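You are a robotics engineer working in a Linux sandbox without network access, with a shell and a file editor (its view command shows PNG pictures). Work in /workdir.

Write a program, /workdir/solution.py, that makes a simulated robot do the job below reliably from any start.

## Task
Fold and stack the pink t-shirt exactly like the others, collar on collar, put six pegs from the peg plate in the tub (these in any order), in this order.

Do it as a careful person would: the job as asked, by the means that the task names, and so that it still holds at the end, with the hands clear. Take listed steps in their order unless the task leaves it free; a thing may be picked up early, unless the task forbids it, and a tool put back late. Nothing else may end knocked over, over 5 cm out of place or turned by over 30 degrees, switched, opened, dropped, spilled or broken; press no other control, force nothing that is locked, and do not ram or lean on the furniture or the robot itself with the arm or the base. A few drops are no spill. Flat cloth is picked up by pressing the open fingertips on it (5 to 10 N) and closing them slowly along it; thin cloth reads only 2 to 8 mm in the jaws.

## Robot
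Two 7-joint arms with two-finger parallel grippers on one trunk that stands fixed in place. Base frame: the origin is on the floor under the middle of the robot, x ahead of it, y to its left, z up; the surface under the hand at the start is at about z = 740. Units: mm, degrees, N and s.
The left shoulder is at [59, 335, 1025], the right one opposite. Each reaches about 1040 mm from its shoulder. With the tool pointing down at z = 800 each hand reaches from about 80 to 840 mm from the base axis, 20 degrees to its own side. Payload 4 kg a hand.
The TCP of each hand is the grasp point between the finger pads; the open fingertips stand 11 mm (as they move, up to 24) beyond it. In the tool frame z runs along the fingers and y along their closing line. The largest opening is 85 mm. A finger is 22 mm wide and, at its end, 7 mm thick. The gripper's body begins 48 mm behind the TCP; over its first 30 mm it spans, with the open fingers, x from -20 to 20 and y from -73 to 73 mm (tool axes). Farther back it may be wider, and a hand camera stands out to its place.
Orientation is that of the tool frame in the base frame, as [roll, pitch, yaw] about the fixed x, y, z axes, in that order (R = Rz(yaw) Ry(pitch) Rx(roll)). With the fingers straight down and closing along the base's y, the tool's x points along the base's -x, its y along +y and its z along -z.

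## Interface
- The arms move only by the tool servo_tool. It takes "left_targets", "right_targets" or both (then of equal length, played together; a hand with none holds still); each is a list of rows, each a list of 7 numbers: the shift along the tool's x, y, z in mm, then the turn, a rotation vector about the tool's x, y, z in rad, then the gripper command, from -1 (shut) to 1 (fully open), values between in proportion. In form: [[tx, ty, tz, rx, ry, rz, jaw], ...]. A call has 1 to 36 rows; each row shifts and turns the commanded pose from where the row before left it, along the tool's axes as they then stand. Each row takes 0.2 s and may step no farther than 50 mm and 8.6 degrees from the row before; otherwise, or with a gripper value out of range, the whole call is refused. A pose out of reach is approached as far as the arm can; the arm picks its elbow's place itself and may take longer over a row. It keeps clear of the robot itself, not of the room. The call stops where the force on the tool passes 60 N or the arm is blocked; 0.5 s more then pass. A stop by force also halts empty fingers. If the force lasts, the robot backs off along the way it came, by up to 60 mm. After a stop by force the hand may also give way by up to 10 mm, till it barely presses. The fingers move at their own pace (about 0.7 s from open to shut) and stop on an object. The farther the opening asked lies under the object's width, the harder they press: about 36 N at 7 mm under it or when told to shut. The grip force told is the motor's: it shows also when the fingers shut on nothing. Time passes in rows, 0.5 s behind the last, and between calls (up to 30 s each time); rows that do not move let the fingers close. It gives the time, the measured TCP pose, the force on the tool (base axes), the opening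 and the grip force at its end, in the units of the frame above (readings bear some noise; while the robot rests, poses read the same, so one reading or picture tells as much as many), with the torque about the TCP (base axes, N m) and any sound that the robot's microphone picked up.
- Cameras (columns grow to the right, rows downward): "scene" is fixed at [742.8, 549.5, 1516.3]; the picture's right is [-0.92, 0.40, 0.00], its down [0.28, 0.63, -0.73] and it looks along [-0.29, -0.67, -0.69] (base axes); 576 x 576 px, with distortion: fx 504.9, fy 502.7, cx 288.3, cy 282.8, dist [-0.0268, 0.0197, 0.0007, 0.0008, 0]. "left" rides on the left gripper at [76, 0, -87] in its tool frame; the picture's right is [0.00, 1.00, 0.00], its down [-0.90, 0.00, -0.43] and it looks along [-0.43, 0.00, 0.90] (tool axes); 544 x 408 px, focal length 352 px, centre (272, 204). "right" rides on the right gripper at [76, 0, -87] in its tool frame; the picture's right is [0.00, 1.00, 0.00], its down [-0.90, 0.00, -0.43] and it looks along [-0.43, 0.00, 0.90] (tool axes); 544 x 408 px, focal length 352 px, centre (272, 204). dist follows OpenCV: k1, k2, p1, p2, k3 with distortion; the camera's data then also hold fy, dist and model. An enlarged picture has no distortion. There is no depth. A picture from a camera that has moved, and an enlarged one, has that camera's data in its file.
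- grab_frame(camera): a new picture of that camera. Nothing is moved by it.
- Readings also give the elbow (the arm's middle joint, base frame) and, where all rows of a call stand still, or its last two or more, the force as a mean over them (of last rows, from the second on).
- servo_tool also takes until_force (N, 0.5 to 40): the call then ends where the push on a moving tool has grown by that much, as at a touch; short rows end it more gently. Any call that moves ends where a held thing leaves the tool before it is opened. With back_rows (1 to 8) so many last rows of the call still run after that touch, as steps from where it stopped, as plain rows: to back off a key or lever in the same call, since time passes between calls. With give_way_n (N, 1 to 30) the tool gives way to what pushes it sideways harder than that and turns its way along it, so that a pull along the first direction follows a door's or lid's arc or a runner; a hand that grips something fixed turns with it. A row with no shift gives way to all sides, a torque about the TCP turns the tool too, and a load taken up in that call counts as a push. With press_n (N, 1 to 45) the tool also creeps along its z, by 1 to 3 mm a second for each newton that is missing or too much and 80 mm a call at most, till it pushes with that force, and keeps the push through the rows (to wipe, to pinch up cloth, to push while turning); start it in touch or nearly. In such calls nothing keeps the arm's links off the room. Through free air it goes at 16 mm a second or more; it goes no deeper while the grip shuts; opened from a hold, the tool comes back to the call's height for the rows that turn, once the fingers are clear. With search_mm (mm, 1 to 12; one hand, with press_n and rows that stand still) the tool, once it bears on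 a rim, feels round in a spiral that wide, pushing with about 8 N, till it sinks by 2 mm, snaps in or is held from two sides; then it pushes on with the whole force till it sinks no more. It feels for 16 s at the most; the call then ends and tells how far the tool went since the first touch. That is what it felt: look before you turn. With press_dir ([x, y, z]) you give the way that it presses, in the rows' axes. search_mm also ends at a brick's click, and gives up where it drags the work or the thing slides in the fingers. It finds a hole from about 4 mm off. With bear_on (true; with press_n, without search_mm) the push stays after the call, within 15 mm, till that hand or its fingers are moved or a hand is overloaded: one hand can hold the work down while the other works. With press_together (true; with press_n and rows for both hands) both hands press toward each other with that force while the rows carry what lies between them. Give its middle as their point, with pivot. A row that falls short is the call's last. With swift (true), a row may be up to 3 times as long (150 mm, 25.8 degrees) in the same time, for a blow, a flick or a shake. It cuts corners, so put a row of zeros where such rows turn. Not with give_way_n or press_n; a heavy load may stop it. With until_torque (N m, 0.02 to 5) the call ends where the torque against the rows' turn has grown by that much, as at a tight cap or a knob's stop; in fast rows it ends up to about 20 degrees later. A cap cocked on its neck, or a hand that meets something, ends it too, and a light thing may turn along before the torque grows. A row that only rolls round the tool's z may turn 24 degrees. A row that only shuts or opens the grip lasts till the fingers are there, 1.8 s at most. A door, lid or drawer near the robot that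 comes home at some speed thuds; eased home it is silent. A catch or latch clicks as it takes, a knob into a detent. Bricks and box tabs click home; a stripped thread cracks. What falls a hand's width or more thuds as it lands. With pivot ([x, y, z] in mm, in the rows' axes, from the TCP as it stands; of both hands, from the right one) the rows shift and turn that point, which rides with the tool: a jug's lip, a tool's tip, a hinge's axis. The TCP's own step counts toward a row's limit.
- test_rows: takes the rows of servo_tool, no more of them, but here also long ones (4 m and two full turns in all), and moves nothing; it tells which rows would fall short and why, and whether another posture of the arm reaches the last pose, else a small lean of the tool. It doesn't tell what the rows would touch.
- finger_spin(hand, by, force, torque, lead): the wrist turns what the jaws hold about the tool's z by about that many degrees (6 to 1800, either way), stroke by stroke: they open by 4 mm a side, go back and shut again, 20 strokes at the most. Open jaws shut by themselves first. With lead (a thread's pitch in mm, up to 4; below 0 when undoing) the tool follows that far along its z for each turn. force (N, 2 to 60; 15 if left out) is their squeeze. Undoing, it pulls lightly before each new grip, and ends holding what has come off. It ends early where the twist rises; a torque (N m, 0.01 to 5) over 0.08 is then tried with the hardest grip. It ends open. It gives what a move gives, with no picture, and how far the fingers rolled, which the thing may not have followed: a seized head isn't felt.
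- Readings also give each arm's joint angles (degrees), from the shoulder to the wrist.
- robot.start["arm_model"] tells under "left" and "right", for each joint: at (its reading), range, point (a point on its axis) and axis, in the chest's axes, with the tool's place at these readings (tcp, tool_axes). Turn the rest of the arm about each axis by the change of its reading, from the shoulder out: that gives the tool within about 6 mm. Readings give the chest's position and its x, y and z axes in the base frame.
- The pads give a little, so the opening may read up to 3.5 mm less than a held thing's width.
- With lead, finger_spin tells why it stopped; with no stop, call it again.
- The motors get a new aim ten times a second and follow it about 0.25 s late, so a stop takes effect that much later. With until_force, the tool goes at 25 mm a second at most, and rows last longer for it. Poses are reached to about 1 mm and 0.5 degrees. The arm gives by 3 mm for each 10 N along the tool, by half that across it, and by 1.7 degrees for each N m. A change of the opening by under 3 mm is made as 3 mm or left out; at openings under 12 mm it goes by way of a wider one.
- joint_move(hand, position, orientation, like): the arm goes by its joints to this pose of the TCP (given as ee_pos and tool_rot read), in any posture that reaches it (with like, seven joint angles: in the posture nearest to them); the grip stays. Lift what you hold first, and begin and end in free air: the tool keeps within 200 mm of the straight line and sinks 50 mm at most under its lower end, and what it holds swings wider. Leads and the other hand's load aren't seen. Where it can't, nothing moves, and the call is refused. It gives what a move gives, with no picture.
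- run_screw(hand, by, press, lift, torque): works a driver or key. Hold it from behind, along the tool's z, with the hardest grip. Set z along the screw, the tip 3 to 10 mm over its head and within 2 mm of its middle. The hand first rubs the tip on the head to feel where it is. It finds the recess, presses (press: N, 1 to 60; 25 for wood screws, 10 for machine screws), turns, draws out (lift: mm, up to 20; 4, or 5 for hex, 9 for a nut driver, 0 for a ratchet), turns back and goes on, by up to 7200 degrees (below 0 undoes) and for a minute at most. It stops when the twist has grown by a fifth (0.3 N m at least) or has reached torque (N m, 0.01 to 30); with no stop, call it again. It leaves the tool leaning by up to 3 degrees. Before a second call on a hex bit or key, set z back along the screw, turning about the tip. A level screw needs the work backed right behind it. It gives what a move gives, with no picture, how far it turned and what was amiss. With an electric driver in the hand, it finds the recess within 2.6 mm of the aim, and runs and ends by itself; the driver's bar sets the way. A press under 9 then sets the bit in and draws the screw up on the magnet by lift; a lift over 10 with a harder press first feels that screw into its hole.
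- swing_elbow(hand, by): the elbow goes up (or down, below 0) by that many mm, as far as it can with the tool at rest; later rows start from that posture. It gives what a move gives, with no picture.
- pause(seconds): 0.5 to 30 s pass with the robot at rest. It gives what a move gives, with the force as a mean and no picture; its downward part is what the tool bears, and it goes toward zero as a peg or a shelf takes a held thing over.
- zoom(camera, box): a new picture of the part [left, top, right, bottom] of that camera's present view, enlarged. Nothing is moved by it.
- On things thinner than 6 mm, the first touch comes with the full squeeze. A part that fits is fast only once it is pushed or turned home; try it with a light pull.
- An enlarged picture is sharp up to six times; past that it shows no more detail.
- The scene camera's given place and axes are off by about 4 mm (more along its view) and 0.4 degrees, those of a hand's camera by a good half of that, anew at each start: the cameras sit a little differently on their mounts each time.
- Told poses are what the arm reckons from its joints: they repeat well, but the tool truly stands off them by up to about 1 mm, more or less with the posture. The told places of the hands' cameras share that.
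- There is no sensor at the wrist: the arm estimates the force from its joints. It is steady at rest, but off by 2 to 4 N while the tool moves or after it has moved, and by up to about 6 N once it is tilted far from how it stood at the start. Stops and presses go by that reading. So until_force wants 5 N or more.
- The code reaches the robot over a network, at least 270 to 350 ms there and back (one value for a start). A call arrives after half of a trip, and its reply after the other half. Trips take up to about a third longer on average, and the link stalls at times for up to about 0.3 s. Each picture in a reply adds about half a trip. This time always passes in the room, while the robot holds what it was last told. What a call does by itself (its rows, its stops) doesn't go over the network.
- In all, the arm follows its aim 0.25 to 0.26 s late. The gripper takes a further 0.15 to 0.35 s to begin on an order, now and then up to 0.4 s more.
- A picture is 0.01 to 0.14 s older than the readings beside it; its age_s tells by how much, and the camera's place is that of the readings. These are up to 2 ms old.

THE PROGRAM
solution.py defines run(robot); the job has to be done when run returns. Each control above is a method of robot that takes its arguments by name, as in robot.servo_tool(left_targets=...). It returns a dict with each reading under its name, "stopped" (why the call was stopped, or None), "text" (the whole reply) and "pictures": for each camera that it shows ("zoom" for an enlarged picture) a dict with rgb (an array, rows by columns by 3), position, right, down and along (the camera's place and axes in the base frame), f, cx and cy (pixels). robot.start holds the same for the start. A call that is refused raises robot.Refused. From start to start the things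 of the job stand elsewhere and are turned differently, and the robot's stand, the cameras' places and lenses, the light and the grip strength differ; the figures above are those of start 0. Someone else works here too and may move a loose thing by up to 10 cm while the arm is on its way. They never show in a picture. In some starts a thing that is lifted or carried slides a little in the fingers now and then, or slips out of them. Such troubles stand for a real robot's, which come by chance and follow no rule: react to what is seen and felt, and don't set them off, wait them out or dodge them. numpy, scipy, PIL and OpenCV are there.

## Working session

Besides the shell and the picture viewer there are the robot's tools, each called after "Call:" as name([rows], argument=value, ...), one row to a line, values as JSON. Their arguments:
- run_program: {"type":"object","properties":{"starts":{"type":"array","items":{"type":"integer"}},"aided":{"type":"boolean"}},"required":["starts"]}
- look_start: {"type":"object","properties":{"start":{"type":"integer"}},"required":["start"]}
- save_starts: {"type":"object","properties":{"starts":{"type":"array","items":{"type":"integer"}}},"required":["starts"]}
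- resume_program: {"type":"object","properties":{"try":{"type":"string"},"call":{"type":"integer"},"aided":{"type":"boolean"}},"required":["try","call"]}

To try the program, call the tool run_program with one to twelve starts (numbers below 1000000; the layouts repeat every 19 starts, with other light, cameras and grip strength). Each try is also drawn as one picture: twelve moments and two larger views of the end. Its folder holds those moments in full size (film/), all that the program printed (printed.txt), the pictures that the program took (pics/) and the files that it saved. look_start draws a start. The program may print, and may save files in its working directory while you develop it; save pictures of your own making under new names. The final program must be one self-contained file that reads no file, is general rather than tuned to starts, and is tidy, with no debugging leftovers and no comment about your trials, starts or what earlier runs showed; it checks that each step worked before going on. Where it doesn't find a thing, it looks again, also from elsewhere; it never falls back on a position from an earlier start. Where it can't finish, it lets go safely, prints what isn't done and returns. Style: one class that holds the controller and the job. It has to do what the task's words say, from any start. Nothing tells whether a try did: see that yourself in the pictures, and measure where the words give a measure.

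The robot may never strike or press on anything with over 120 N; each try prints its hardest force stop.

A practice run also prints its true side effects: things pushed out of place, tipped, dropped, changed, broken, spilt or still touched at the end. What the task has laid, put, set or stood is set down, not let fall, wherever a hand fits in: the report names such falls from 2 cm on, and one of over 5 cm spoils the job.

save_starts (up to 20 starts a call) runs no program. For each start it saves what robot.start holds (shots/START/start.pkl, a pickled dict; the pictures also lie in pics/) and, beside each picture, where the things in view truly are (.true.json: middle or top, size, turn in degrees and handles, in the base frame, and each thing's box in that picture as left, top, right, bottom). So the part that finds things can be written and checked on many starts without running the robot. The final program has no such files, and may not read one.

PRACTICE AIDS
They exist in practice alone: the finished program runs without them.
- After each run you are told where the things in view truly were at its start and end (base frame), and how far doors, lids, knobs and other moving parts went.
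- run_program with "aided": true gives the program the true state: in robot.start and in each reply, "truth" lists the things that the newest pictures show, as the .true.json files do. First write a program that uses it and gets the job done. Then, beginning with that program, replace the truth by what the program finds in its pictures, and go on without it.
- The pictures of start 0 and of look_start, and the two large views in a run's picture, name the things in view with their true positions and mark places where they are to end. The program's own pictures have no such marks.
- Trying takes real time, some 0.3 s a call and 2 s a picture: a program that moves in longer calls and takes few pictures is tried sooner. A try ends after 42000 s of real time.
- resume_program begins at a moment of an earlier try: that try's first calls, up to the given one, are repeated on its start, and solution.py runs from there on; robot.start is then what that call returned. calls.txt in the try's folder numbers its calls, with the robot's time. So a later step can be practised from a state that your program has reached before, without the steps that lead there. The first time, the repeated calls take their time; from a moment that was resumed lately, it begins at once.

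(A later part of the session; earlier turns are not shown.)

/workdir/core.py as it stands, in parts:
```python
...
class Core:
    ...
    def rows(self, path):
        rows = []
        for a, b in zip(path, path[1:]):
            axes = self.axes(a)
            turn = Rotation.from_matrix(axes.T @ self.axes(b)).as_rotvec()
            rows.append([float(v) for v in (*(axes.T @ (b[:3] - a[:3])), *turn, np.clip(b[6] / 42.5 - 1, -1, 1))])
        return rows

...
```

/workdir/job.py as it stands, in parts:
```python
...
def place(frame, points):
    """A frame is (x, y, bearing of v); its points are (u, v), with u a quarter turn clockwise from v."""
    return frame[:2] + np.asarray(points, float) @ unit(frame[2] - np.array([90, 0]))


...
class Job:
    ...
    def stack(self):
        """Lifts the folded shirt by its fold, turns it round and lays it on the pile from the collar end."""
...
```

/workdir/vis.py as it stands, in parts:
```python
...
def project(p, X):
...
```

```bash
cd /workdir; ls runs/013_start0 && cat om.py mont.py vis.py && cat runs/013_start0/log.txt | cut -c1-220
```

```text
calls.txt
film
film.png
log.txt
p00_survey.pkl
p01_survey.pkl
p02_survey.pkl
p03_survey.pkl
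p04_survey.pkl
p05_survey.pkl
p06_survey.pkl
p07_draw_out_heap.pkl
p08_draw_out_heap.pkl
p09_see_shirt.pkl
p10_see_shirt.pkl
p11_see_shirt.pkl
p12_fold_side.pkl
p13_fold_side.pkl
p14_fold_side.pkl
p15_fold_side.pkl
p16_fold_in_half.pkl
p17_stack.pkl
p18_stack.pkl
p19_stack.pkl
p20_stack.pkl
p21_stack.pkl
p22_dev.pkl
pics
printed.txt
solution.py
# ortho montage: om.py RUN 'glob' res  -> one row per start
import sys,glob,os,re
from vis import *
from dev import OFF
run,pat,res=sys.argv[1],sys.argv[2].split(','),float(sys.argv[3]); rows=[]
only=[int(a) for a in sys.argv[4:]]
for r in sorted(glob.glob(f'runs/{run}_start*'),key=lambda r:int(r.split('start')[1])):
    s=int(r.split('start')[1]); o=OFF[s%19]; ims=[]
    if only and s not in only: continue
    for f in sorted(set(f for q in pat for f in glob.glob(f'{r}/p*{q}.pkl'))):
        p=pickle.load(open(f,'rb'))['pic']
        if 'dist' in p: continue
        B=(240+o[0],790+o[0],-620+o[1],-50+o[1]); z=744
        if f.endswith('z.pkl'): B=(240+o[0],790+o[0],-1000+o[1],-430+o[1]); z=795
        im=ortho(p,*B,res,z); cv2.putText(im,f'{s} '+os.path.basename(f)[:-4],(2,12),0,.4,(0,255,255),1); ims.append(im)
    if ims: rows.append(np.hstack(ims))
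W=max(r.shape[1] for r in rows); cv2.imwrite('tmp/v.png',np.vstack([np.pad(r,((0,0),(0,W-r.shape[1]),(0,0))) for r in rows]))
import sys,cv2,numpy as np,glob,os
def mont(files,out,cols=2,w=None):
    ims=[cv2.imread(f) for f in files]
    if w: ims=[cv2.resize(i,(w,int(i.shape[0]*w/i.shape[1])),interpolation=cv2.INTER_AREA) for i in ims]
    for f,i in zip(files,ims): cv2.putText(i,os.path.basename(f)[:-4],(4,16),0,.5,(0,255,255),1)
    W=max(i.shape[1] for i in ims); rows=[]
    for k in range(0,len(ims),cols):
        H=max(i.shape[0] for i in ims[k:k+cols]); r=np.zeros((H,W*cols,3),np.uint8)
        for j,i in enumerate(ims[k:k+cols]): r[:i.shape[0],j*W:j*W+i.shape[1]]=i
        rows.append(r)
    cv2.imwrite(out,np.vstack(rows))
if __name__=='__main__':
    run=sys.argv[1]
    run=sorted(glob.glob('runs/*'))[-1] if run=='last' else glob.glob(f'runs/{run}*')[0]
    fs=[f for n in sys.argv[4:] for f in sorted(glob.glob(f'{run}/{n}.png'))]
    mont(fs,'tmp/v.png',int(sys.argv[2]),int(sys.argv[3])); print(run,len(fs))
import numpy as np, cv2, pickle, json
def project(p, X):
    X=np.asarray(X,float); d=X-np.array(p['position'])
    z=d@np.array(p['along']); z=np.where(z>1,z,np.nan); x=d@np.array(p['right'])/z; y=d@np.array(p['down'])/z
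    if 'dist' in p:
        k1,k2,p1,p2,k3=p['dist']; r2=x*x+y*y; g=1+k1*r2+k2*r2**2+k3*r2**3
        bad=r2>1.5
        x,y=x*g+2*p1*x*y+p2*(r2+2*x*x), y*g+p1*(r2+2*y*y)+2*p2*x*y
        x=np.where(bad,np.nan,x)
    return np.stack([p['f']*x+p['cx'],p.get('fy',p['f'])*y+p['cy']],-1)
def ortho(p,x0,x1,y0,y1,res=2,z=740):
    "image up=+x, left=+y"
    xs=np.arange(x1,x0,-res); ys=np.arange(y1,y0,-res)
    X=np.stack([*np.meshgrid(xs,ys,indexing='ij'),np.full((len(xs),len(ys)),z)],-1)
    uv=np.nan_to_num(project(p,X),nan=-99).astype(np.float32)-0.5
    return cv2.remap(p['rgb'],uv[...,0],uv[...,1],cv2.INTER_LINEAR)[:,:,::-1].copy()
def grid(im,x0,x1,y0,y1,res,st=100):
    for x in range(int(np.ceil(x0/st))*st,int(x1),st):
        v=int((x1-x)/res); cv2.line(im,(0,v),(8,v),(0,255,255),1); cv2.putText(im,str(x),(10,v+4),0,.35,(0,255,255),1)
        for y in range(int(np.ceil(y0/st))*st,int(y1),st):
            u=int((y1-y)/res); cv2.circle(im,(u,v),1,(0,255,255),-1)
    for y in range(int(np.ceil(y0/st))*st,int(y1),st):
        u=int((y1-y)/res); cv2.putText(im,str(y),(u-12,10),0,.35,(0,255,255),1)
    return im
def loadpic(base):
    p=json.load(open(base+'.json')); p['rgb']=cv2.imread(base+'.png')[:,:,::-1].copy(); return p
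> K {}
{}
  1   10 t  7.1 jo survey.swing         |l 480 401 1309 F 1 0 -1 o85.0 J -30 -10 -13 18 
  2   25 t 16.7 jo survey.swing         |r 480 -200 1310 F -1 0 -1 o85.0 J 10 -16 15 -26 
  3 PIC p00_survey C 947 -19 741, 875 -26 741, 820 77 741, 922 -100 741, 784 2 745, 868 -22 772 top851 open0.2
  4 PIC p01_survey C 947 -19 741, 875 -26 741, 820 77 741, 922 -100 741, 784 2 745, 868 -22 772 top851 open0.2
  5   32 t 19.6 se survey.see_pile.search.sweep.alone |l 431 260 1152 F -1 1 -1 o85.0 J -21 -31 1 -11 |r 475 -250 1310 F -1 -1 0 o85.0 J 11 -6 10 -16 
  6 PIC p02_survey C 947 -19 741, 875 -26 741, 820 77 741, 922 -100 741, 784 2 745, 868 -22 772 top851 open0.2
  7   44 t 23.8 se survey.see_pile.alone |l 431 260 1153 F 0 -1 -2 o85.0 J -21 -31 1 -11 |r 424 -671 1113 F 0 0 -1 o85.0 J -22 46 -36 73 
  8 PIC p03_survey C 947 -19 741, 875 -26 741, 820 77 741, 922 -100 741, 784 2 745, 868 -22 772 top851 open0.2
  9   53 t 26.4 se survey.see_pile.alone |l 431 260 1153 F 0 0 -2 o85.0 J -21 -31 1 -11 |r 418 -738 1114 F 0 0 -1 o85.0 J -32 48 -43 79 
 10 PIC p04_survey C 947 -19 741, 875 -26 741, 820 77 741, 922 -100 741, 784 2 745, 868 -22 772 top851 open0.2
 11   69 t 31.2 se survey.alone         |l 431 260 1153 F -1 0 -1 o85.0 J -21 -31 1 -11 |r 465 -301 1306 F -1 0 0 o0.0 J 19 13 3 -5 
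 12 PIC p05_survey C 947 -19 741, 875 -26 741, 820 77 741, 922 -100 741, 784 2 745, 868 -22 772 top851 open0.2
 13   78 t 34.9 se survey.alone         |l 431 260 1153 F -1 0 -1 o85.0 J -21 -31 1 -11 |r 464 -300 1307 F -1 1 -1 o85.0 J 19 13 3 -5 
 14 PIC p06_survey C 947 -19 741, 875 -26 741, 820 77 741, 922 -100 741, 784 2 745, 868 -22 772 top851 open0.2
> plan [748 -316 180] right pile [483 -739 29]
 15   89 t 39.1 se draw_out_.alone      |l 432 484 1153 F 2 0 0 o85.0 J -34 -3 -10 32 |r 730 -16 1099 F 0 0 -1 o85.0 J 34 9 7 -29 
 16 PIC p07_draw_out_heap C 947 -19 741, 875 -26 741, 820 77 741, 922 -100 741, 784 2 745, 868 -22 772 top851 open0.2
 17   96 t 41.8 se draw_out_.alone      |l 432 483 1153 F 1 1 -1 o85.0 J -34 -3 -10 32 |r 750 -17 1089 F 0 -1 0 o85.0 J 34 10 9 -30 
 18 PIC p08_draw_out_heap C 947 -19 741, 875 -26 741, 820 77 741, 922 -100 741, 784 2 745, 868 -22 772 top851 open0.2
> heap [864 -17]
 19  234 t 48.1 se draw_out_            |r 863 -17 824 F 1 0 -1 o6.2 J 20 -3 4 -2 
 20  301 t 49.8 se draw_out_            |r 804 -22 1127 F 1 0 -4 o6.2 J 23 -2 5 -4 
 21  407 t 52.5 se draw_out_.trail      |r 433 -284 1104 F -1 0 -1 o5.9 J 24 20 -3 -94 
 22  561 t 56.1 se draw_out_.trail      |r 713 -284 810 F -2 -1 0 o5.9 J 10 17 -15 -86 
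 23  638 t 59.3 se draw_out_.trail.let_go |r 713 -284 870 F -1 0 0 o70.6 J 10 17 -14 -87 
 24  643 t 62.0 se see_shirt.alone      |l 432 260 1153 F 0 0 -1 o85.0 J -17 -28 1 -11 |r 472 -316 1305 F 1 0 -1 o85.0 J 8 5 1 -2 
 25 PIC p09_see_shirt C 582 -326 742, 623 -281 742, 506 -174 751, 463 -366 742, 537 -245 745, 609 -274 761 top814 open0.31
> sleeve [516 -157] -77
> sleeve [468 -378] 50
 26  652 t 66.4 se spread_by.pinch      |l 519 -172 842 F -1 1 0 o40.6 J 40 -28 25 -70 |r 479 -365 843 F -1 0 0 o40.2 J 1 9 -7 -28 
 27  742 t 69.8 se spread_by.pinch      |l 522 -182 767 F -1 -1 10 o2.7 J 40 -27 27 -71 |r 487 -358 766 F 0 1 10 o4.7 J 1 7 -9 -27 
 28  856 t 73.6 se spread_by.lay_with_  |l 623 -116 1179 F 0 -1 -2 o2.7 J 44 -19 44 -66 |r 626 -515 1179 F 0 0 0 o2.7 J -18 10 -17 -10 
 29  961 t 77.7 se spread_by.lay_with_  |l 332 -171 779 F -2 0 2 o2.7 J 46 -30 30 -95 |r 333 -461 777 F 0 -1 0 o2.7 J -17 12 -22 8 
 30 1012 t 80.7 se spread_by.lay_with_.let_go |l 321 -170 839 F -1 0 1 o39.8 J 46 -31 27 -94 |r 322 -460 838 F -1 0 -1 o40.2 J -10 21 -14 2 
 31 1019 t 84.5 se see_shirt.alone      |l 432 260 1152 F -2 0 0 o85.0 J -8 -20 3 -13 |r 472 -316 1306 F 0 0 0 o85.0 J 12 9 1 -2 
 32 PIC p10_see_shirt C 678 -476 742, 678 -162 752, 317 -162 748, 315 -460 750, 419 -301 742, 482 -313 749 top785 open0.67
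> hem [153 71] -144
> hem [-154 71] 143
 33 1031 t 88.9 se turn_over.pinch      |l 666 -175 844 F 0 -1 0 o39.8 J 33 -30 29 -2 |r 666 -459 844 F 0 0 -1 o40.6 J 7 45 -39 -100 
 34 1086 t 92.5 se turn_over.pinch      |l 659 -183 767 F 0 -2 5 o3.1 J 33 -28 29 -4 |r 660 -452 767 F -2 0 7 o3.5 J 8 42 -42 -98 
 35 1202 t 97.3 se turn_over.lay_with_  |l 690 -171 1218 F 1 -2 -2 o3.1 J 41 -30 57 77 |r 697 -456 1227 F 0 2 0 o3.5 J -2 30 -26 -23 
 36 1309 t101.7 se turn_over.lay_with_  |l 332 -175 772 F 0 -3 1 o3.1 J 42 -38 39 47 |r 332 -457 773 F 0 1 -1 o3.5 J -9 21 -37 18 
 37 1360 t104.7 se turn_over.lay_with_.let_go |l 320 -174 832 F -2 0 0 o40.2 J 42 -40 36 48 |r 320 -457 832 F -1 -1 0 o40.6 J 1 35 -24 8 
 38 1367 t108.2 se see_shirt.alone      |l 433 259 1152 F 0 1 -1 o85.0 J 9 -5 5 -15 |r 473 -315 1306 F -1 -1 1 o85.0 J 29 26 2 -3 
 39 PIC p11_see_shirt C 315 -444 753, 335 -173 756, 650 -86 749, 641 -553 741, 717 -313 744, 531 -316 744 top765 open0.93
> fit [-4 -11 -2] 6
 40 1374 t110.8 se fold_side.pinch      |r 634 -93 844 F 0 0 1 o40.6 J 31 20 -17 -20 
 41 1418 t113.7 se fold_side.pinch      |r 633 -109 766 F 0 2 9 o2.3 J 30 19 -19 -17 
> sleeve tip [241 115] held 210 121 line 94
 42 1491 t117.3 se fold_side            |r 623 -322 776 F 0 0 0 o2.3 J 11 18 -18 5 
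 43 1528 t119.6 se fold_side.let_go     |r 622 -335 836 F -1 -1 0 o40.6 J 10 20 -16 5 
 44 1533 t122.3 se fold_side.track.see_shirt.alone |l 433 260 1153 F 0 0 -2 o85.0 J 9 -5 5 -14 |r 472 -316 1307 F 0 0 0 o85.0 J 21 18 1 -3 
 45 PIC p12_fold_side C 315 -444 753, 347 -175 754, 629 -323 760, 641 -553 741, 716 -313 744, 530 -336 746 top774 open0.77
> track [0.46 -0.03 -0.09]
> edges [107 106 106]
 46 1541 t125.8 se fold_side.pinch      |r 350 -179 843 F -2 0 0 o40.2 J 33 7 -4 15 
 47 1600 t129.6 se fold_side.pinch      |r 362 -192 766 F -4 3 16 o5.1 J 27 3 -5 19 
> hem tip [143 411] -52 depth 24 turn -90
 48 1701 t134.0 se fold_side            |r 333 -258 776 F 0 0 1 o5.1 J 31 22 -38 -26 
 49 1739 t136.2 se fold_side.let_go     |r 333 -270 836 F -1 0 -1 o40.2 J 41 37 -24 -37 
 50 1743 t138.9 se fold_side.track.see_shirt.alone |l 433 260 1153 F 1 0 0 o85.0 J 9 -5 5 -14 |r 473 -316 1307 F 0 -1 -1 o85.0 J 61 57 3 -3 
 51 1749 t141.9 jo fold_side.track.see_shirt.straighte.swing |r 472 -316 1308 F 0 1 0 o85.0 J 44 41 2 -3 
 52 PIC p13_fold_side C 314 -462 753, 334 -239 769, 613 -321 756, 641 -552 743, 714 -305 743, 519 -339 746 top773 open0.77
> track [-9 6 2]
> edges [117 115 113 105 94]
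 53 1756 t144.8 se fold_side.pinch      |r 625 -543 842 F -2 -1 -1 o40.6 J -2 40 -34 48 
 54 1808 t148.2 se fold_side.pinch      |r 625 -524 766 F -2 2 10 o3.5 J -1 38 -37 49 
> sleeve tip [-235 106] held -204 112 line 88
 55 1889 t151.9 se fold_side            |r 623 -314 784 F -1 0 0 o3.5 J 22 39 -37 31 
 56 1929 t154.1 se fold_side.let_go     |r 624 -302 844 F 0 -1 -1 o40.6 J 24 41 -34 27 
 57 1937 t156.5 se fold_side.track.see_shirt.alone |l 433 260 1153 F 1 1 0 o85.0 J 9 -5 5 -14 |r 472 -316 1307 F 0 -2 0 o84.6 J 54 50 3 -3 
 58 PIC p14_fold_side C 314 -409 749, 334 -240 769, 613 -321 749, 627 -301 780, 715 -305 742, 518 -315 748 top780 open0.57
> track [0.36 -0.10 -0.13]
> edges [90 92 96]
 59 1946 t159.7 se fold_side.pinch      |r 304 -417 843 F -1 0 -1 o40.6 J 19 56 -33 17 
 60 1997 t163.1 se fold_side.pinch      |r 317 -407 769 F -5 -5 23 o6.2 J 10 42 -51 30 
> hem tip [-109 441] 45 depth 24 turn 90
 61 2065 t166.8 se fold_side            |r 325 -359 776 F -1 0 1 o3.9 J 9 20 -28 81 
 62 2102 t169.0 se fold_side.let_go     |r 325 -347 836 F -1 0 -1 o40.2 J 22 32 -19 70 
 63 2115 t171.6 se fold_side.track.see_shirt.alone |l 433 260 1153 F 0 0 -1 o85.0 J 9 -5 5 -14 |r 474 -316 1307 F -1 0 -1 o85.0 J 31 28 1 -2 
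 64 PIC p15_fold_side C 322 -361 756, 330 -244 770, 610 -322 748, 622 -294 775, 712 -306 742, 516 -313 748 top776 open0.52
> track [-0.86 -0.43 0.14]
> edges [92 94 94 88 70]
 65 2122 t175.1 se fold_in_h.pinch      |l 305 -248 842 F 1 0 0 o40.2 J 52 -37 32 40 |r 310 -374 842 F -1 -1 -1 o40.6 J 13 37 -26 -10 
 66 2201 t179.1 se fold_in_h.pinch      |l 313 -255 768 F 1 1 10 o3.1 J 53 -34 34 39 |r 317 -369 769 F -6 -3 25 o3.9 J 3 24 -44 5 
> half {l[68 423] r[-44 419]} 12 draw 0
 67 2291 t183.3 se fold_in_h            |l 680 -244 782 F 1 0 -2 o3.1 J 35 -30 45 60 |r 680 -372 783 F -1 1 0 o3.1 J -7 15 -70 17 
 68 2356 t186.1 se fold_in_h.let_go     |l 717 -245 842 F 1 -2 -1 o40.2 J 35 -35 41 72 |r 717 -372 842 F 0 -1 0 o40.6 J -4 20 -61 3 
 69 2365 t189.9 se fold_in_h.see_shirt.alone |l 432 261 1153 F 1 0 0 o85.0 J 7 -6 4 -14 |r 474 -316 1306 F -1 0 1 o84.6 J 25 22 1 -3 
 70 PIC p16_fold_in_half C 733 -362 754, 731 -239 743, 623 -332 751, 646 -307 762, 719 -310 742, 621 -321 753 top790 open0.29
> packet [[633 -316] 212 219 5] in frame [-107 -13] [113 213]
 71 2374 t194.0 se stack.see_pile.alone |l 432 261 1153 F -1 0 -1 o85.0 J 7 -6 4 -14 |r 418 -738 1114 F -1 -1 -1 o84.6 J -30 52 -45 80 
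 72 PIC p17_stack C 733 -362 754, 731 -239 743, 623 -332 751, 646 -307 762, 719 -310 742, 621 -321 753 top790 open0.29
 73 2387 t198.1 se stack.see_shirt.alone |l 432 261 1153 F 0 -2 0 o85.0 J 7 -6 4 -14 |r 473 -316 1306 F -2 0 0 o84.6 J 27 24 1 -2 
 74 PIC p18_stack C 733 -362 754, 731 -239 743, 623 -332 751, 646 -307 762, 719 -310 742, 621 -321 753 top790 open0.29
 75 2399 t202.2 se stack.pinch          |r 539 -323 841 F -2 -1 0 o49.9 J -12 -20 16 80 
 76 2594 t210.4 se stack.pinch          |r 543 -322 769 F 1 0 13 o6.2 J -10 -17 20 77 
 77 2658 t213.8 se stack                |r 659 -313 1080 F -1 0 0 o5.5 J -3 -16 12 89 
> route [[575 -686 1084 -61 4 0.00 0.00] [577 -686 1019 -61 0.00 0.00 0.00] [527 -714 953 -61 16 9 0.00] [442 -761 870 -61 31 18 0.00] [387 -792 817 -61 39 22 0.00]]
 78 2709 t216.7 se stack                |r 575 -685 1084 F 0 0 0 o5.1 J -30 21 -18 -20 
 79 PIC p19_stack C 528 -669 835, 611 -738 841, 562 -672 982, 547 -711 959, 542 -693 877, 582 -682 968 top1076 open0.11
 80 2794 t220.9 se stack                |r 388 -791 817 F 0 0 0 o5.1 J -77 0 -47 42 
 81 PIC p20_stack C 518 -665 793, 596 -759 789, 450 -725 807, 485 -742 793, 540 -701 788, 473 -739 804 top848 open0.26
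 82 2833 t224.0 se stack.let_go         |r 355 -810 877 F -1 0 0 o35.1 J -79 2 -44 38 
 83 2837 t226.4 se stack.alone          |l 433 261 1153 F 0 0 0 o85.0 J 7 -6 4 -14 |r 416 -738 1113 F -1 1 0 o85.0 J -64 -4 -21 64 
 84 PIC p21_stack C 518 -664 792, 595 -759 789, 451 -725 807, 485 -741 793, 541 -701 787, 473 -738 804 top843 open0.27
> stacked [483 -739 29] [-123 -111] [105 103] fill 0.81
 85 PIC p22_dev C 518 -664 792, 595 -759 789, 451 -725 807, 485 -741 793, 541 -701 787, 473 -738 804 top843 open0.27
```

```bash
cd /workdir && for s in 4 6 10 11 15; do echo "== $s"; grep -v "^  *File\|^    " runs/013_start$s/log.txt | tail -7 | cut -c1-260; done
```

```text
== 4
 59 PIC p12_fold_side C 230 -128 761, 225 -49 759, 534 -68 760, 539 -98 757, 597 -60 742, 426 -80 749 top785 open0.56
> track [-2 -3 -0.44]
> edges [125 121 112 103 92]
 60 2025 t176.5 se fold_in_h.pinch      |l 215 31 894 F 1 1 -2 o40.0 J 26 -54 30 -7 |r 214 -171 904 F 2 0 -2 o40.0 J 64 17 1 44 stopped in row 6 (left hand): the arm was blocked (hand on the other arm); the commanded pose is now left hand ou:row 6 (row 6: the 
Traceback (most recent call last):
job.Mishap: the arm met something

== 6
> sleeve [602 -556] 73
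 24  623 t 61.8 se spread_by.pinch      |l 601 -337 831 F -1 0 -4 o40.3 J 26 -59 21 54 |r 608 -542 843 F 1 -1 -1 o40.3 J -11 20 -16 15 
 25  675 t 64.6 se spread_by.pinch      |l 616 -336 766 F 1 0 6 o2.3 J 27 -59 21 60 |r 613 -532 766 F 0 -2 9 o3.2 J -11 17 -18 16 
 26  761 t 67.7 se spread_by.lay_with_  |l 648 -300 1121 F 2 -15 -3 o2.0 J 45 -24 44 25 |r 692 -565 1129 F 0 14 0 o3.2 J -28 10 -30 19 stopped in row 11 (right hand): the arm was blocked; the commanded pose is now the measured one
Traceback (most recent call last):
job.Mishap: the arm met something

== 10
 61 PIC p12_fold_side C 206 42 751, 181 131 748, 505 125 761, 532 120 770, 595 141 743, 408 106 749 top776 open0.5
> track [-5 -6 -1.21]
> edges [108 107 97 92 76]
 62 2053 t187.6 se fold_in_h.pinch      |l 194 155 958 F -3 36 18 o40.4 J 43 -16 5 16 |r 223 -46 937 F 4 -36 -18 o40.0 J 13 -64 27 -2  left hand ou:row 5 (row 5: the arm would meet the other arm; short by 24.0 mm and 5.0 degrees) right hand o:row 5 (row 5: the
Traceback (most recent call last):
job.Mishap: a place was out of reach

== 11
 30 PIC p09_see_shirt C 712 -689 744, 639 -387 752, 293 -472 744, 366 -750 750, 372 -583 744, 483 -573 749 top789 open0.71
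> hem [134 63] -129
> hem [-173 78] 149
 31  951 t 80.5 se turn_over.pinch      |l 607 -389 765 F -10 11 -26 o40.3 J 59 -9 65 -74 |r 686 -672 857 F 1 0 0 o40.3 J -23 32 -30 -83 stopped in row 7 (left hand): the arm was blocked; the commanded pose is now the measured one
Traceback (most recent call last):
job.Mishap: the arm met something

== 15
> half {l[72 424] r[-54 416]} 2 draw 0
 63 2259 t166.8 se fold_in_h            |l 712 -149 775 F 8 -35 -12 o4.8 J 31 -18 32 34 |r 723 -230 798 F -8 32 13 o4.0 J -13 -25 10 83 
 64 2314 t169.4 se fold_in_h.let_go     |l 749 -149 834 F 7 -34 -9 o40.1 J 30 -23 31 42 |r 759 -230 855 F -6 32 8 o40.1 J -13 -27 11 82 
 65 2327 t171.2 se fold_in_h.see_shirt.alone |l 664 -92 961 F -21 3 -7 o80.4 J 30 -21 30 23 |r 690 -183 995 F 11 -5 -15 o85.1 J 0 -19 12 55 stopped in row 3 (left hand): the force on the tool passed its limit at 71 N (the readings are from 
Traceback (most recent call last):
job.Mishap: the arm met something
```

```bash
cd /workdir && cat > mm.py <<'EOF'
# mm.py RUN patterns res [starts]  -> tmp/v.png ; ortho in plan frame (pile frame for pictures aimed at the pile); scene zooms raw
import sys,glob,os,re,fnmatch
from vis import *
import job
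def fortho(p,frame,u0,u1,v0,v1,res,z):
    g=np.stack(np.meshgrid(np.arange(u1,u0,-res),np.arange(v0,v1,res)),-1)
    X=np.dstack([job.place(frame,g),np.full(g.shape[:2],z)])
    uv=np.nan_to_num(project(p,X),nan=-99).astype(np.float32)-0.5
    return cv2.remap(p['rgb'],uv[...,0],uv[...,1],cv2.INTER_CUBIC)[:,:,::-1].copy()
def tile(f,res,B=(-270,270,-50,490)):
    d=pickle.load(open(f,'rb')); p=d['pic']; H=int(np.ceil((B[3]-B[2])/res))
    if abs(p['position'][2]-1516)<25 and p['along'][2]>-0.8 and p['along'][1]<-0.3:
        return cv2.resize(p['rgb'][:,:,::-1],(H,H),interpolation=cv2.INTER_AREA)
    c=np.array(p['position'])+np.array(p['along'])*(760-p['position'][2])/p['along'][2]
    if d['pile'] is not None and np.hypot(*(c[:2]-d['pile'][:2]))<170:
        fr=d['pile']+[0,0,180]; r=340/H; im=fortho(p,fr,-170,170,-170,170-1e-6,r,797)
        cv2.rectangle(im,(int((170-94.5)/r),int((170-114.5)/r)),(int((170+94.5)/r),int((170+114.5)/r)),(0,255,0),1); return im
    return fortho(p,d['plan'],*B,res,746)
if __name__=='__main__':
    run,pat,res=sys.argv[1],sys.argv[2].split(','),float(sys.argv[3]); rows=[]
    only=[int(a) for a in sys.argv[4:]]; per=int(os.environ.get('PER',1)); B=eval(os.environ.get('B','(-270,270,-50,490)'))
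    for r in sorted(glob.glob(f'runs/{run}_start*'),key=lambda r:int(r.split('start')[1])):
        s=int(r.split('start')[1]); ims=[]
        if only and s not in only: continue
        for q in pat:
            q,_,ix=q.partition(':'); fs=sorted(glob.glob(f'{r}/p*{q}*.pkl'))
            if ix: fs=fs[int(ix):][:1] if abs(int(ix))<=len(fs) else []
            for f in fs:
                im=tile(f,res,B); cv2.putText(im,f'{s} '+os.path.basename(f)[1:-4][:12],(2,12),0,.4,(0,255,255),1); ims.append(im)
        if ims: H=min(i.shape[0] for i in ims); rows.append(np.hstack([i[:H] for i in ims]))
    W=max(r.shape[1] for r in rows); H=max(r.shape[0] for r in rows); rows=[np.pad(r,((0,H-r.shape[0]),(0,W-r.shape[1]),(0,0))) for r in rows]
    while len(rows)%per: rows.append(0*rows[0])
    cv2.imwrite('tmp/v.png',np.vstack([np.hstack(rows[i:i+per]) for i in range(0,len(rows),per)]))
EOF
python3 mm.py 013 see_shirt,fold_side,fold_in_half 2.3 0 1 2 3 5 8 && cp tmp/v.png tmp/v1.png && python3 mm.py 013 see_shirt,fold_side,fold_in_half 2.3 4 6 10 11 15 16 && cp tmp/v.png tmp/v2.png
```

```text
(no output)
```

View /workdir/tmp/v1.png

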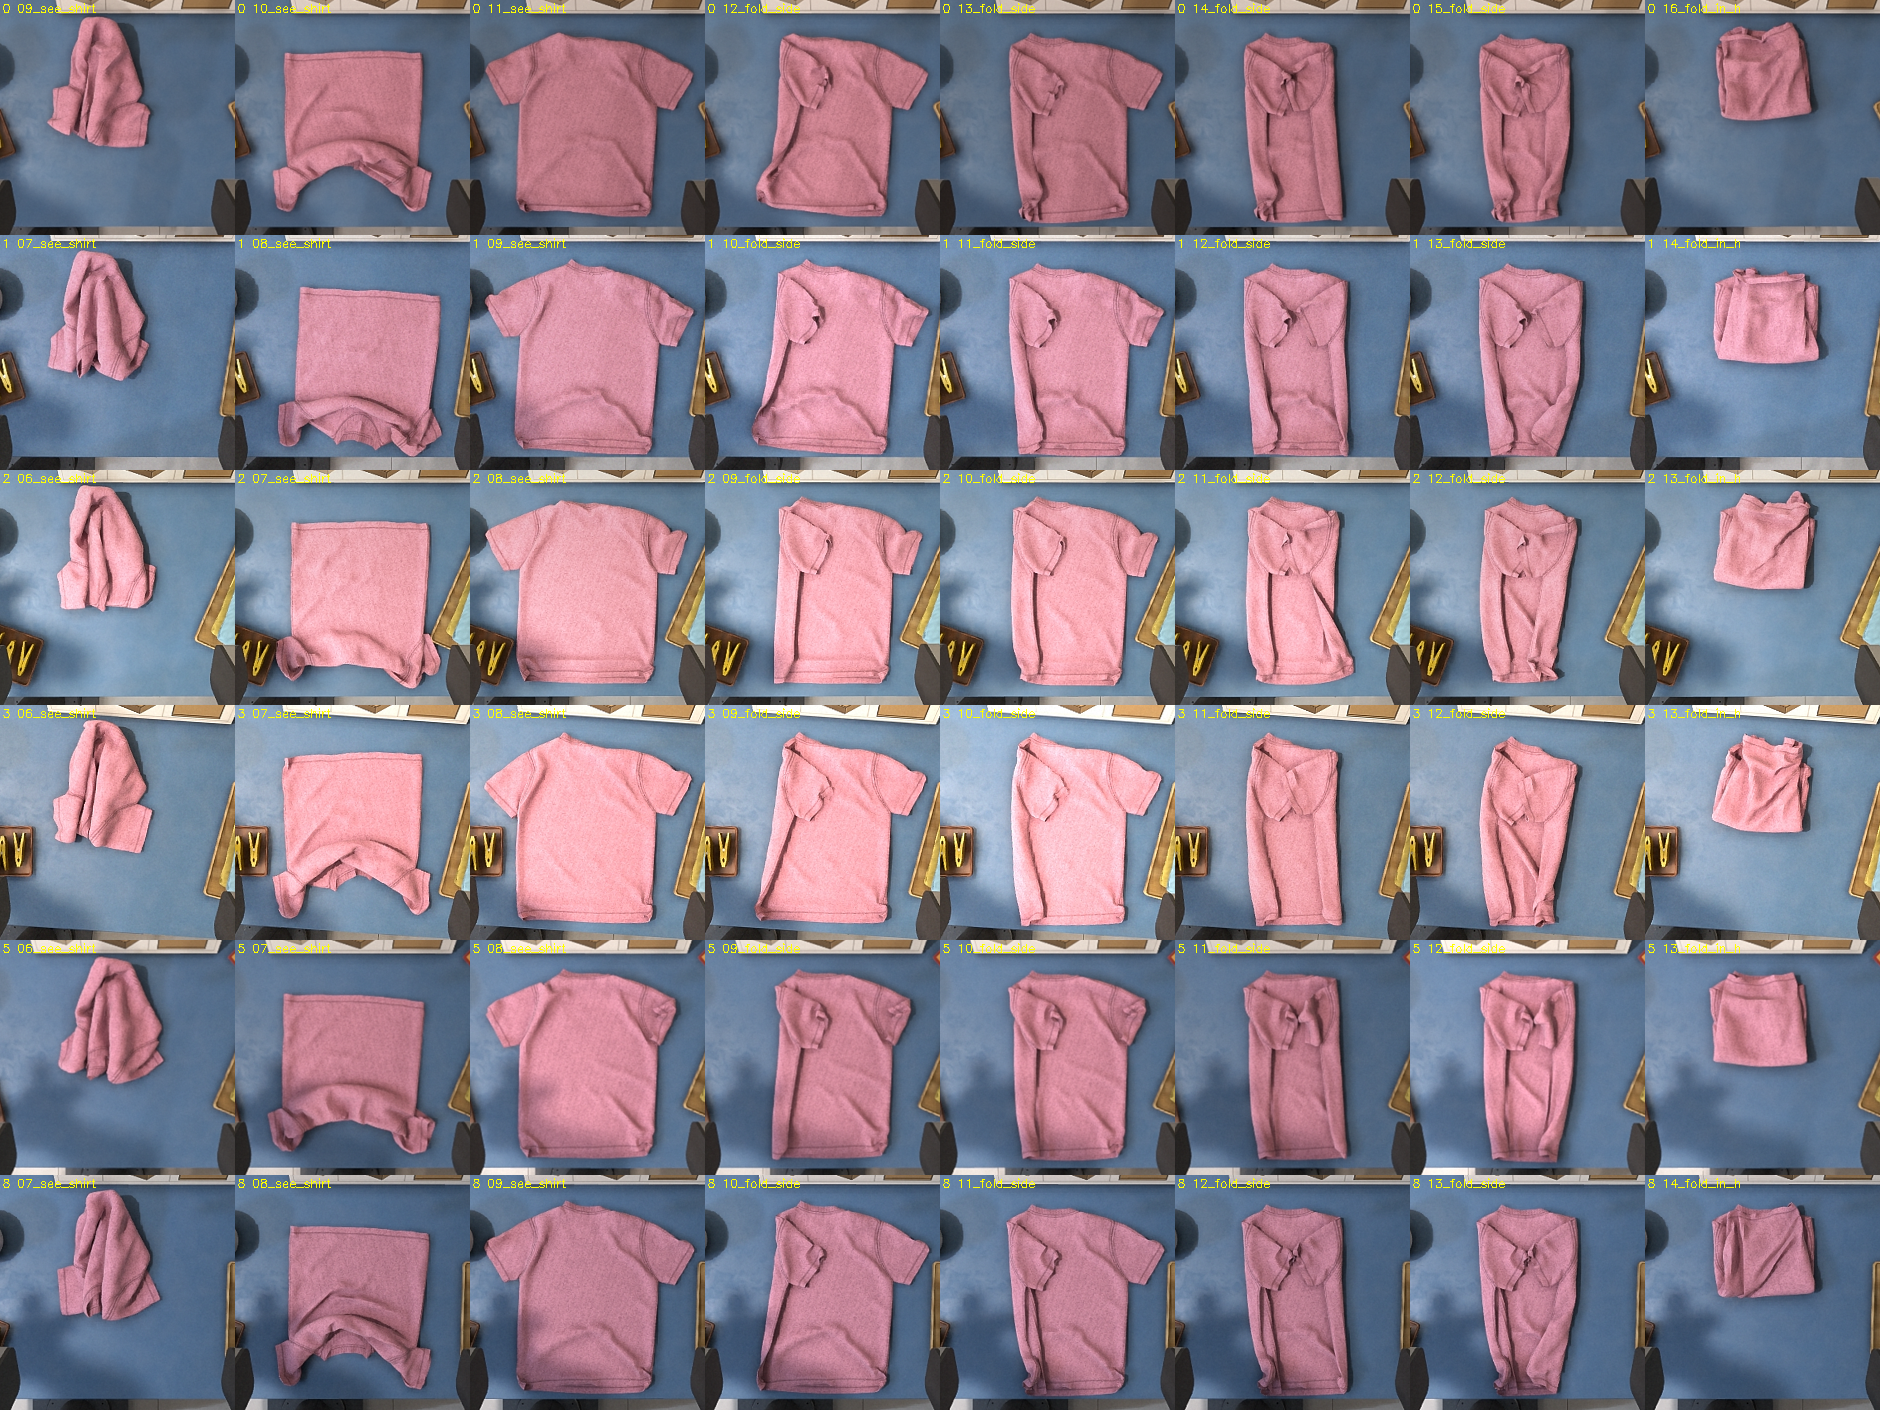

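View /workdir/tmp/v2.png

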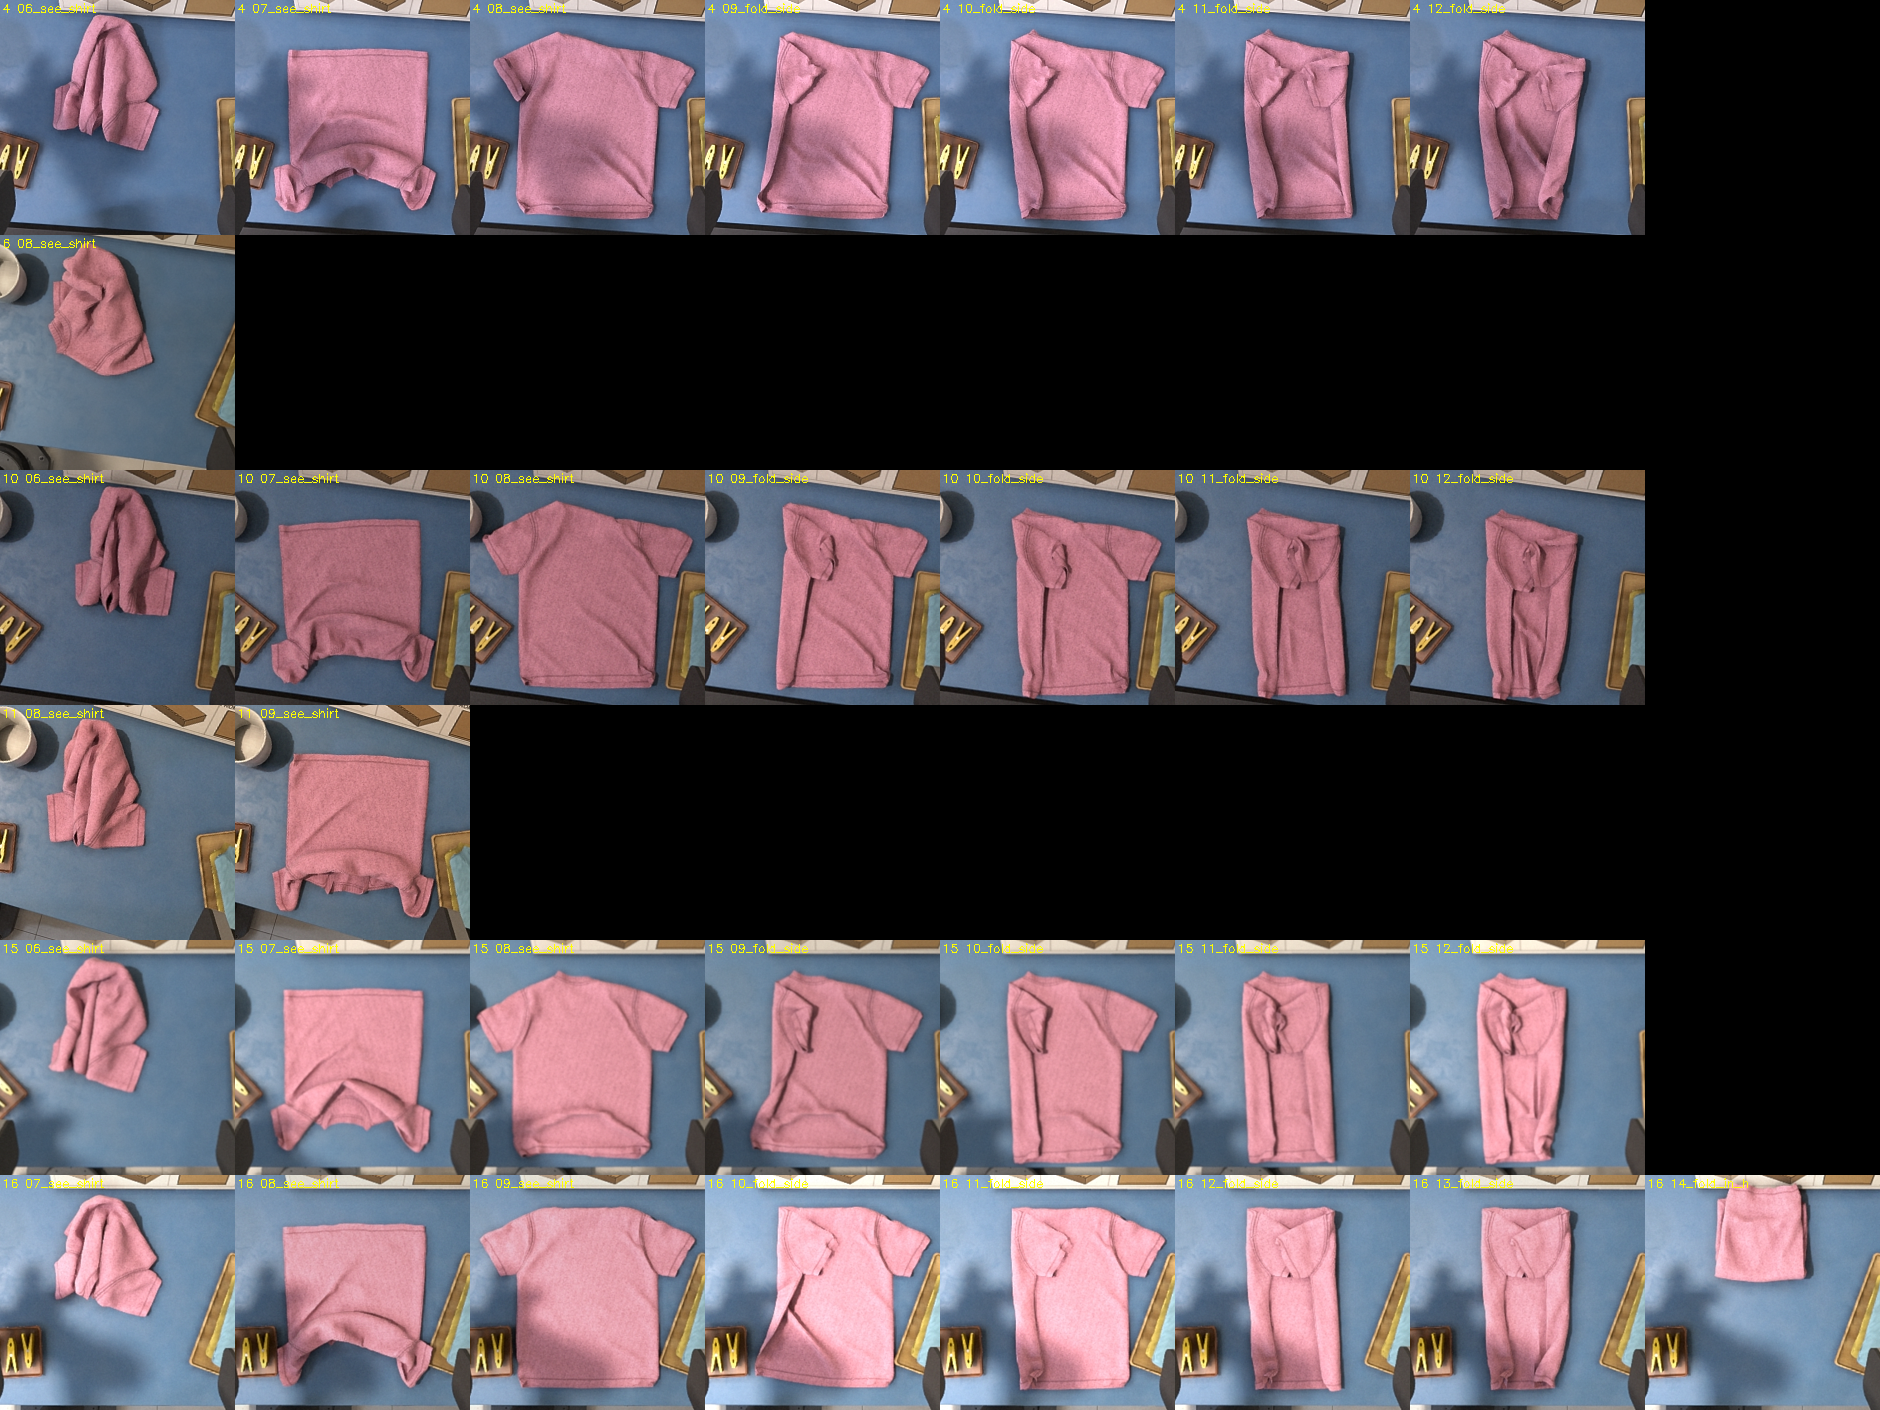

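```bash
cd /workdir && B="(-170,170,-60,280)" python3 mm.py 013 stack:1,stack:2,stack:3,stack:-1,dev 1.15 0 1 2 3 5 8 16; grep -h "^> stacked\|^> packet" runs/013_start{0,1,2,3,5,8,16}/log.txt
```

```text
> packet [[633 -316] 212 219 5] in frame [-107 -13] [113 213]
> stacked [483 -739 29] [-123 -111] [105 103] fill 0.81
> packet [[549 -341] 220 242 90] in frame [-127 10] [117 229]
> stacked [430 -702 -7] [-107 -117] [125 139] fill 0.73
> packet [[592 -315] 218 233 173] in frame [-113 -9] [109 221]
> stacked [429 -643 -22] [-113 -119] [91 101] fill 0.84
> packet [[618 -303] 210 225 175] in frame [-111 3] [105 225]
> stacked [480 -655 -9] [-76 -104] [107 129] fill 0.82
> packet [[617 -11] 220 221 92] in frame [-102 6] [128 222]
> stacked [486 -396 -21] [-99 -102] [115 134] fill 0.79
> packet [[617 -175] 212 233 92] in frame [-119 2] [115 218]
> stacked [448 -540 -0.06] [-101 -115] [92 127] fill 0.77
> packet [[625 -226] 211 224 180] in frame [-107 -27] [106 198]
> stacked [408 -543 -18] [-135 -127] [98 91] fill 0.87
```

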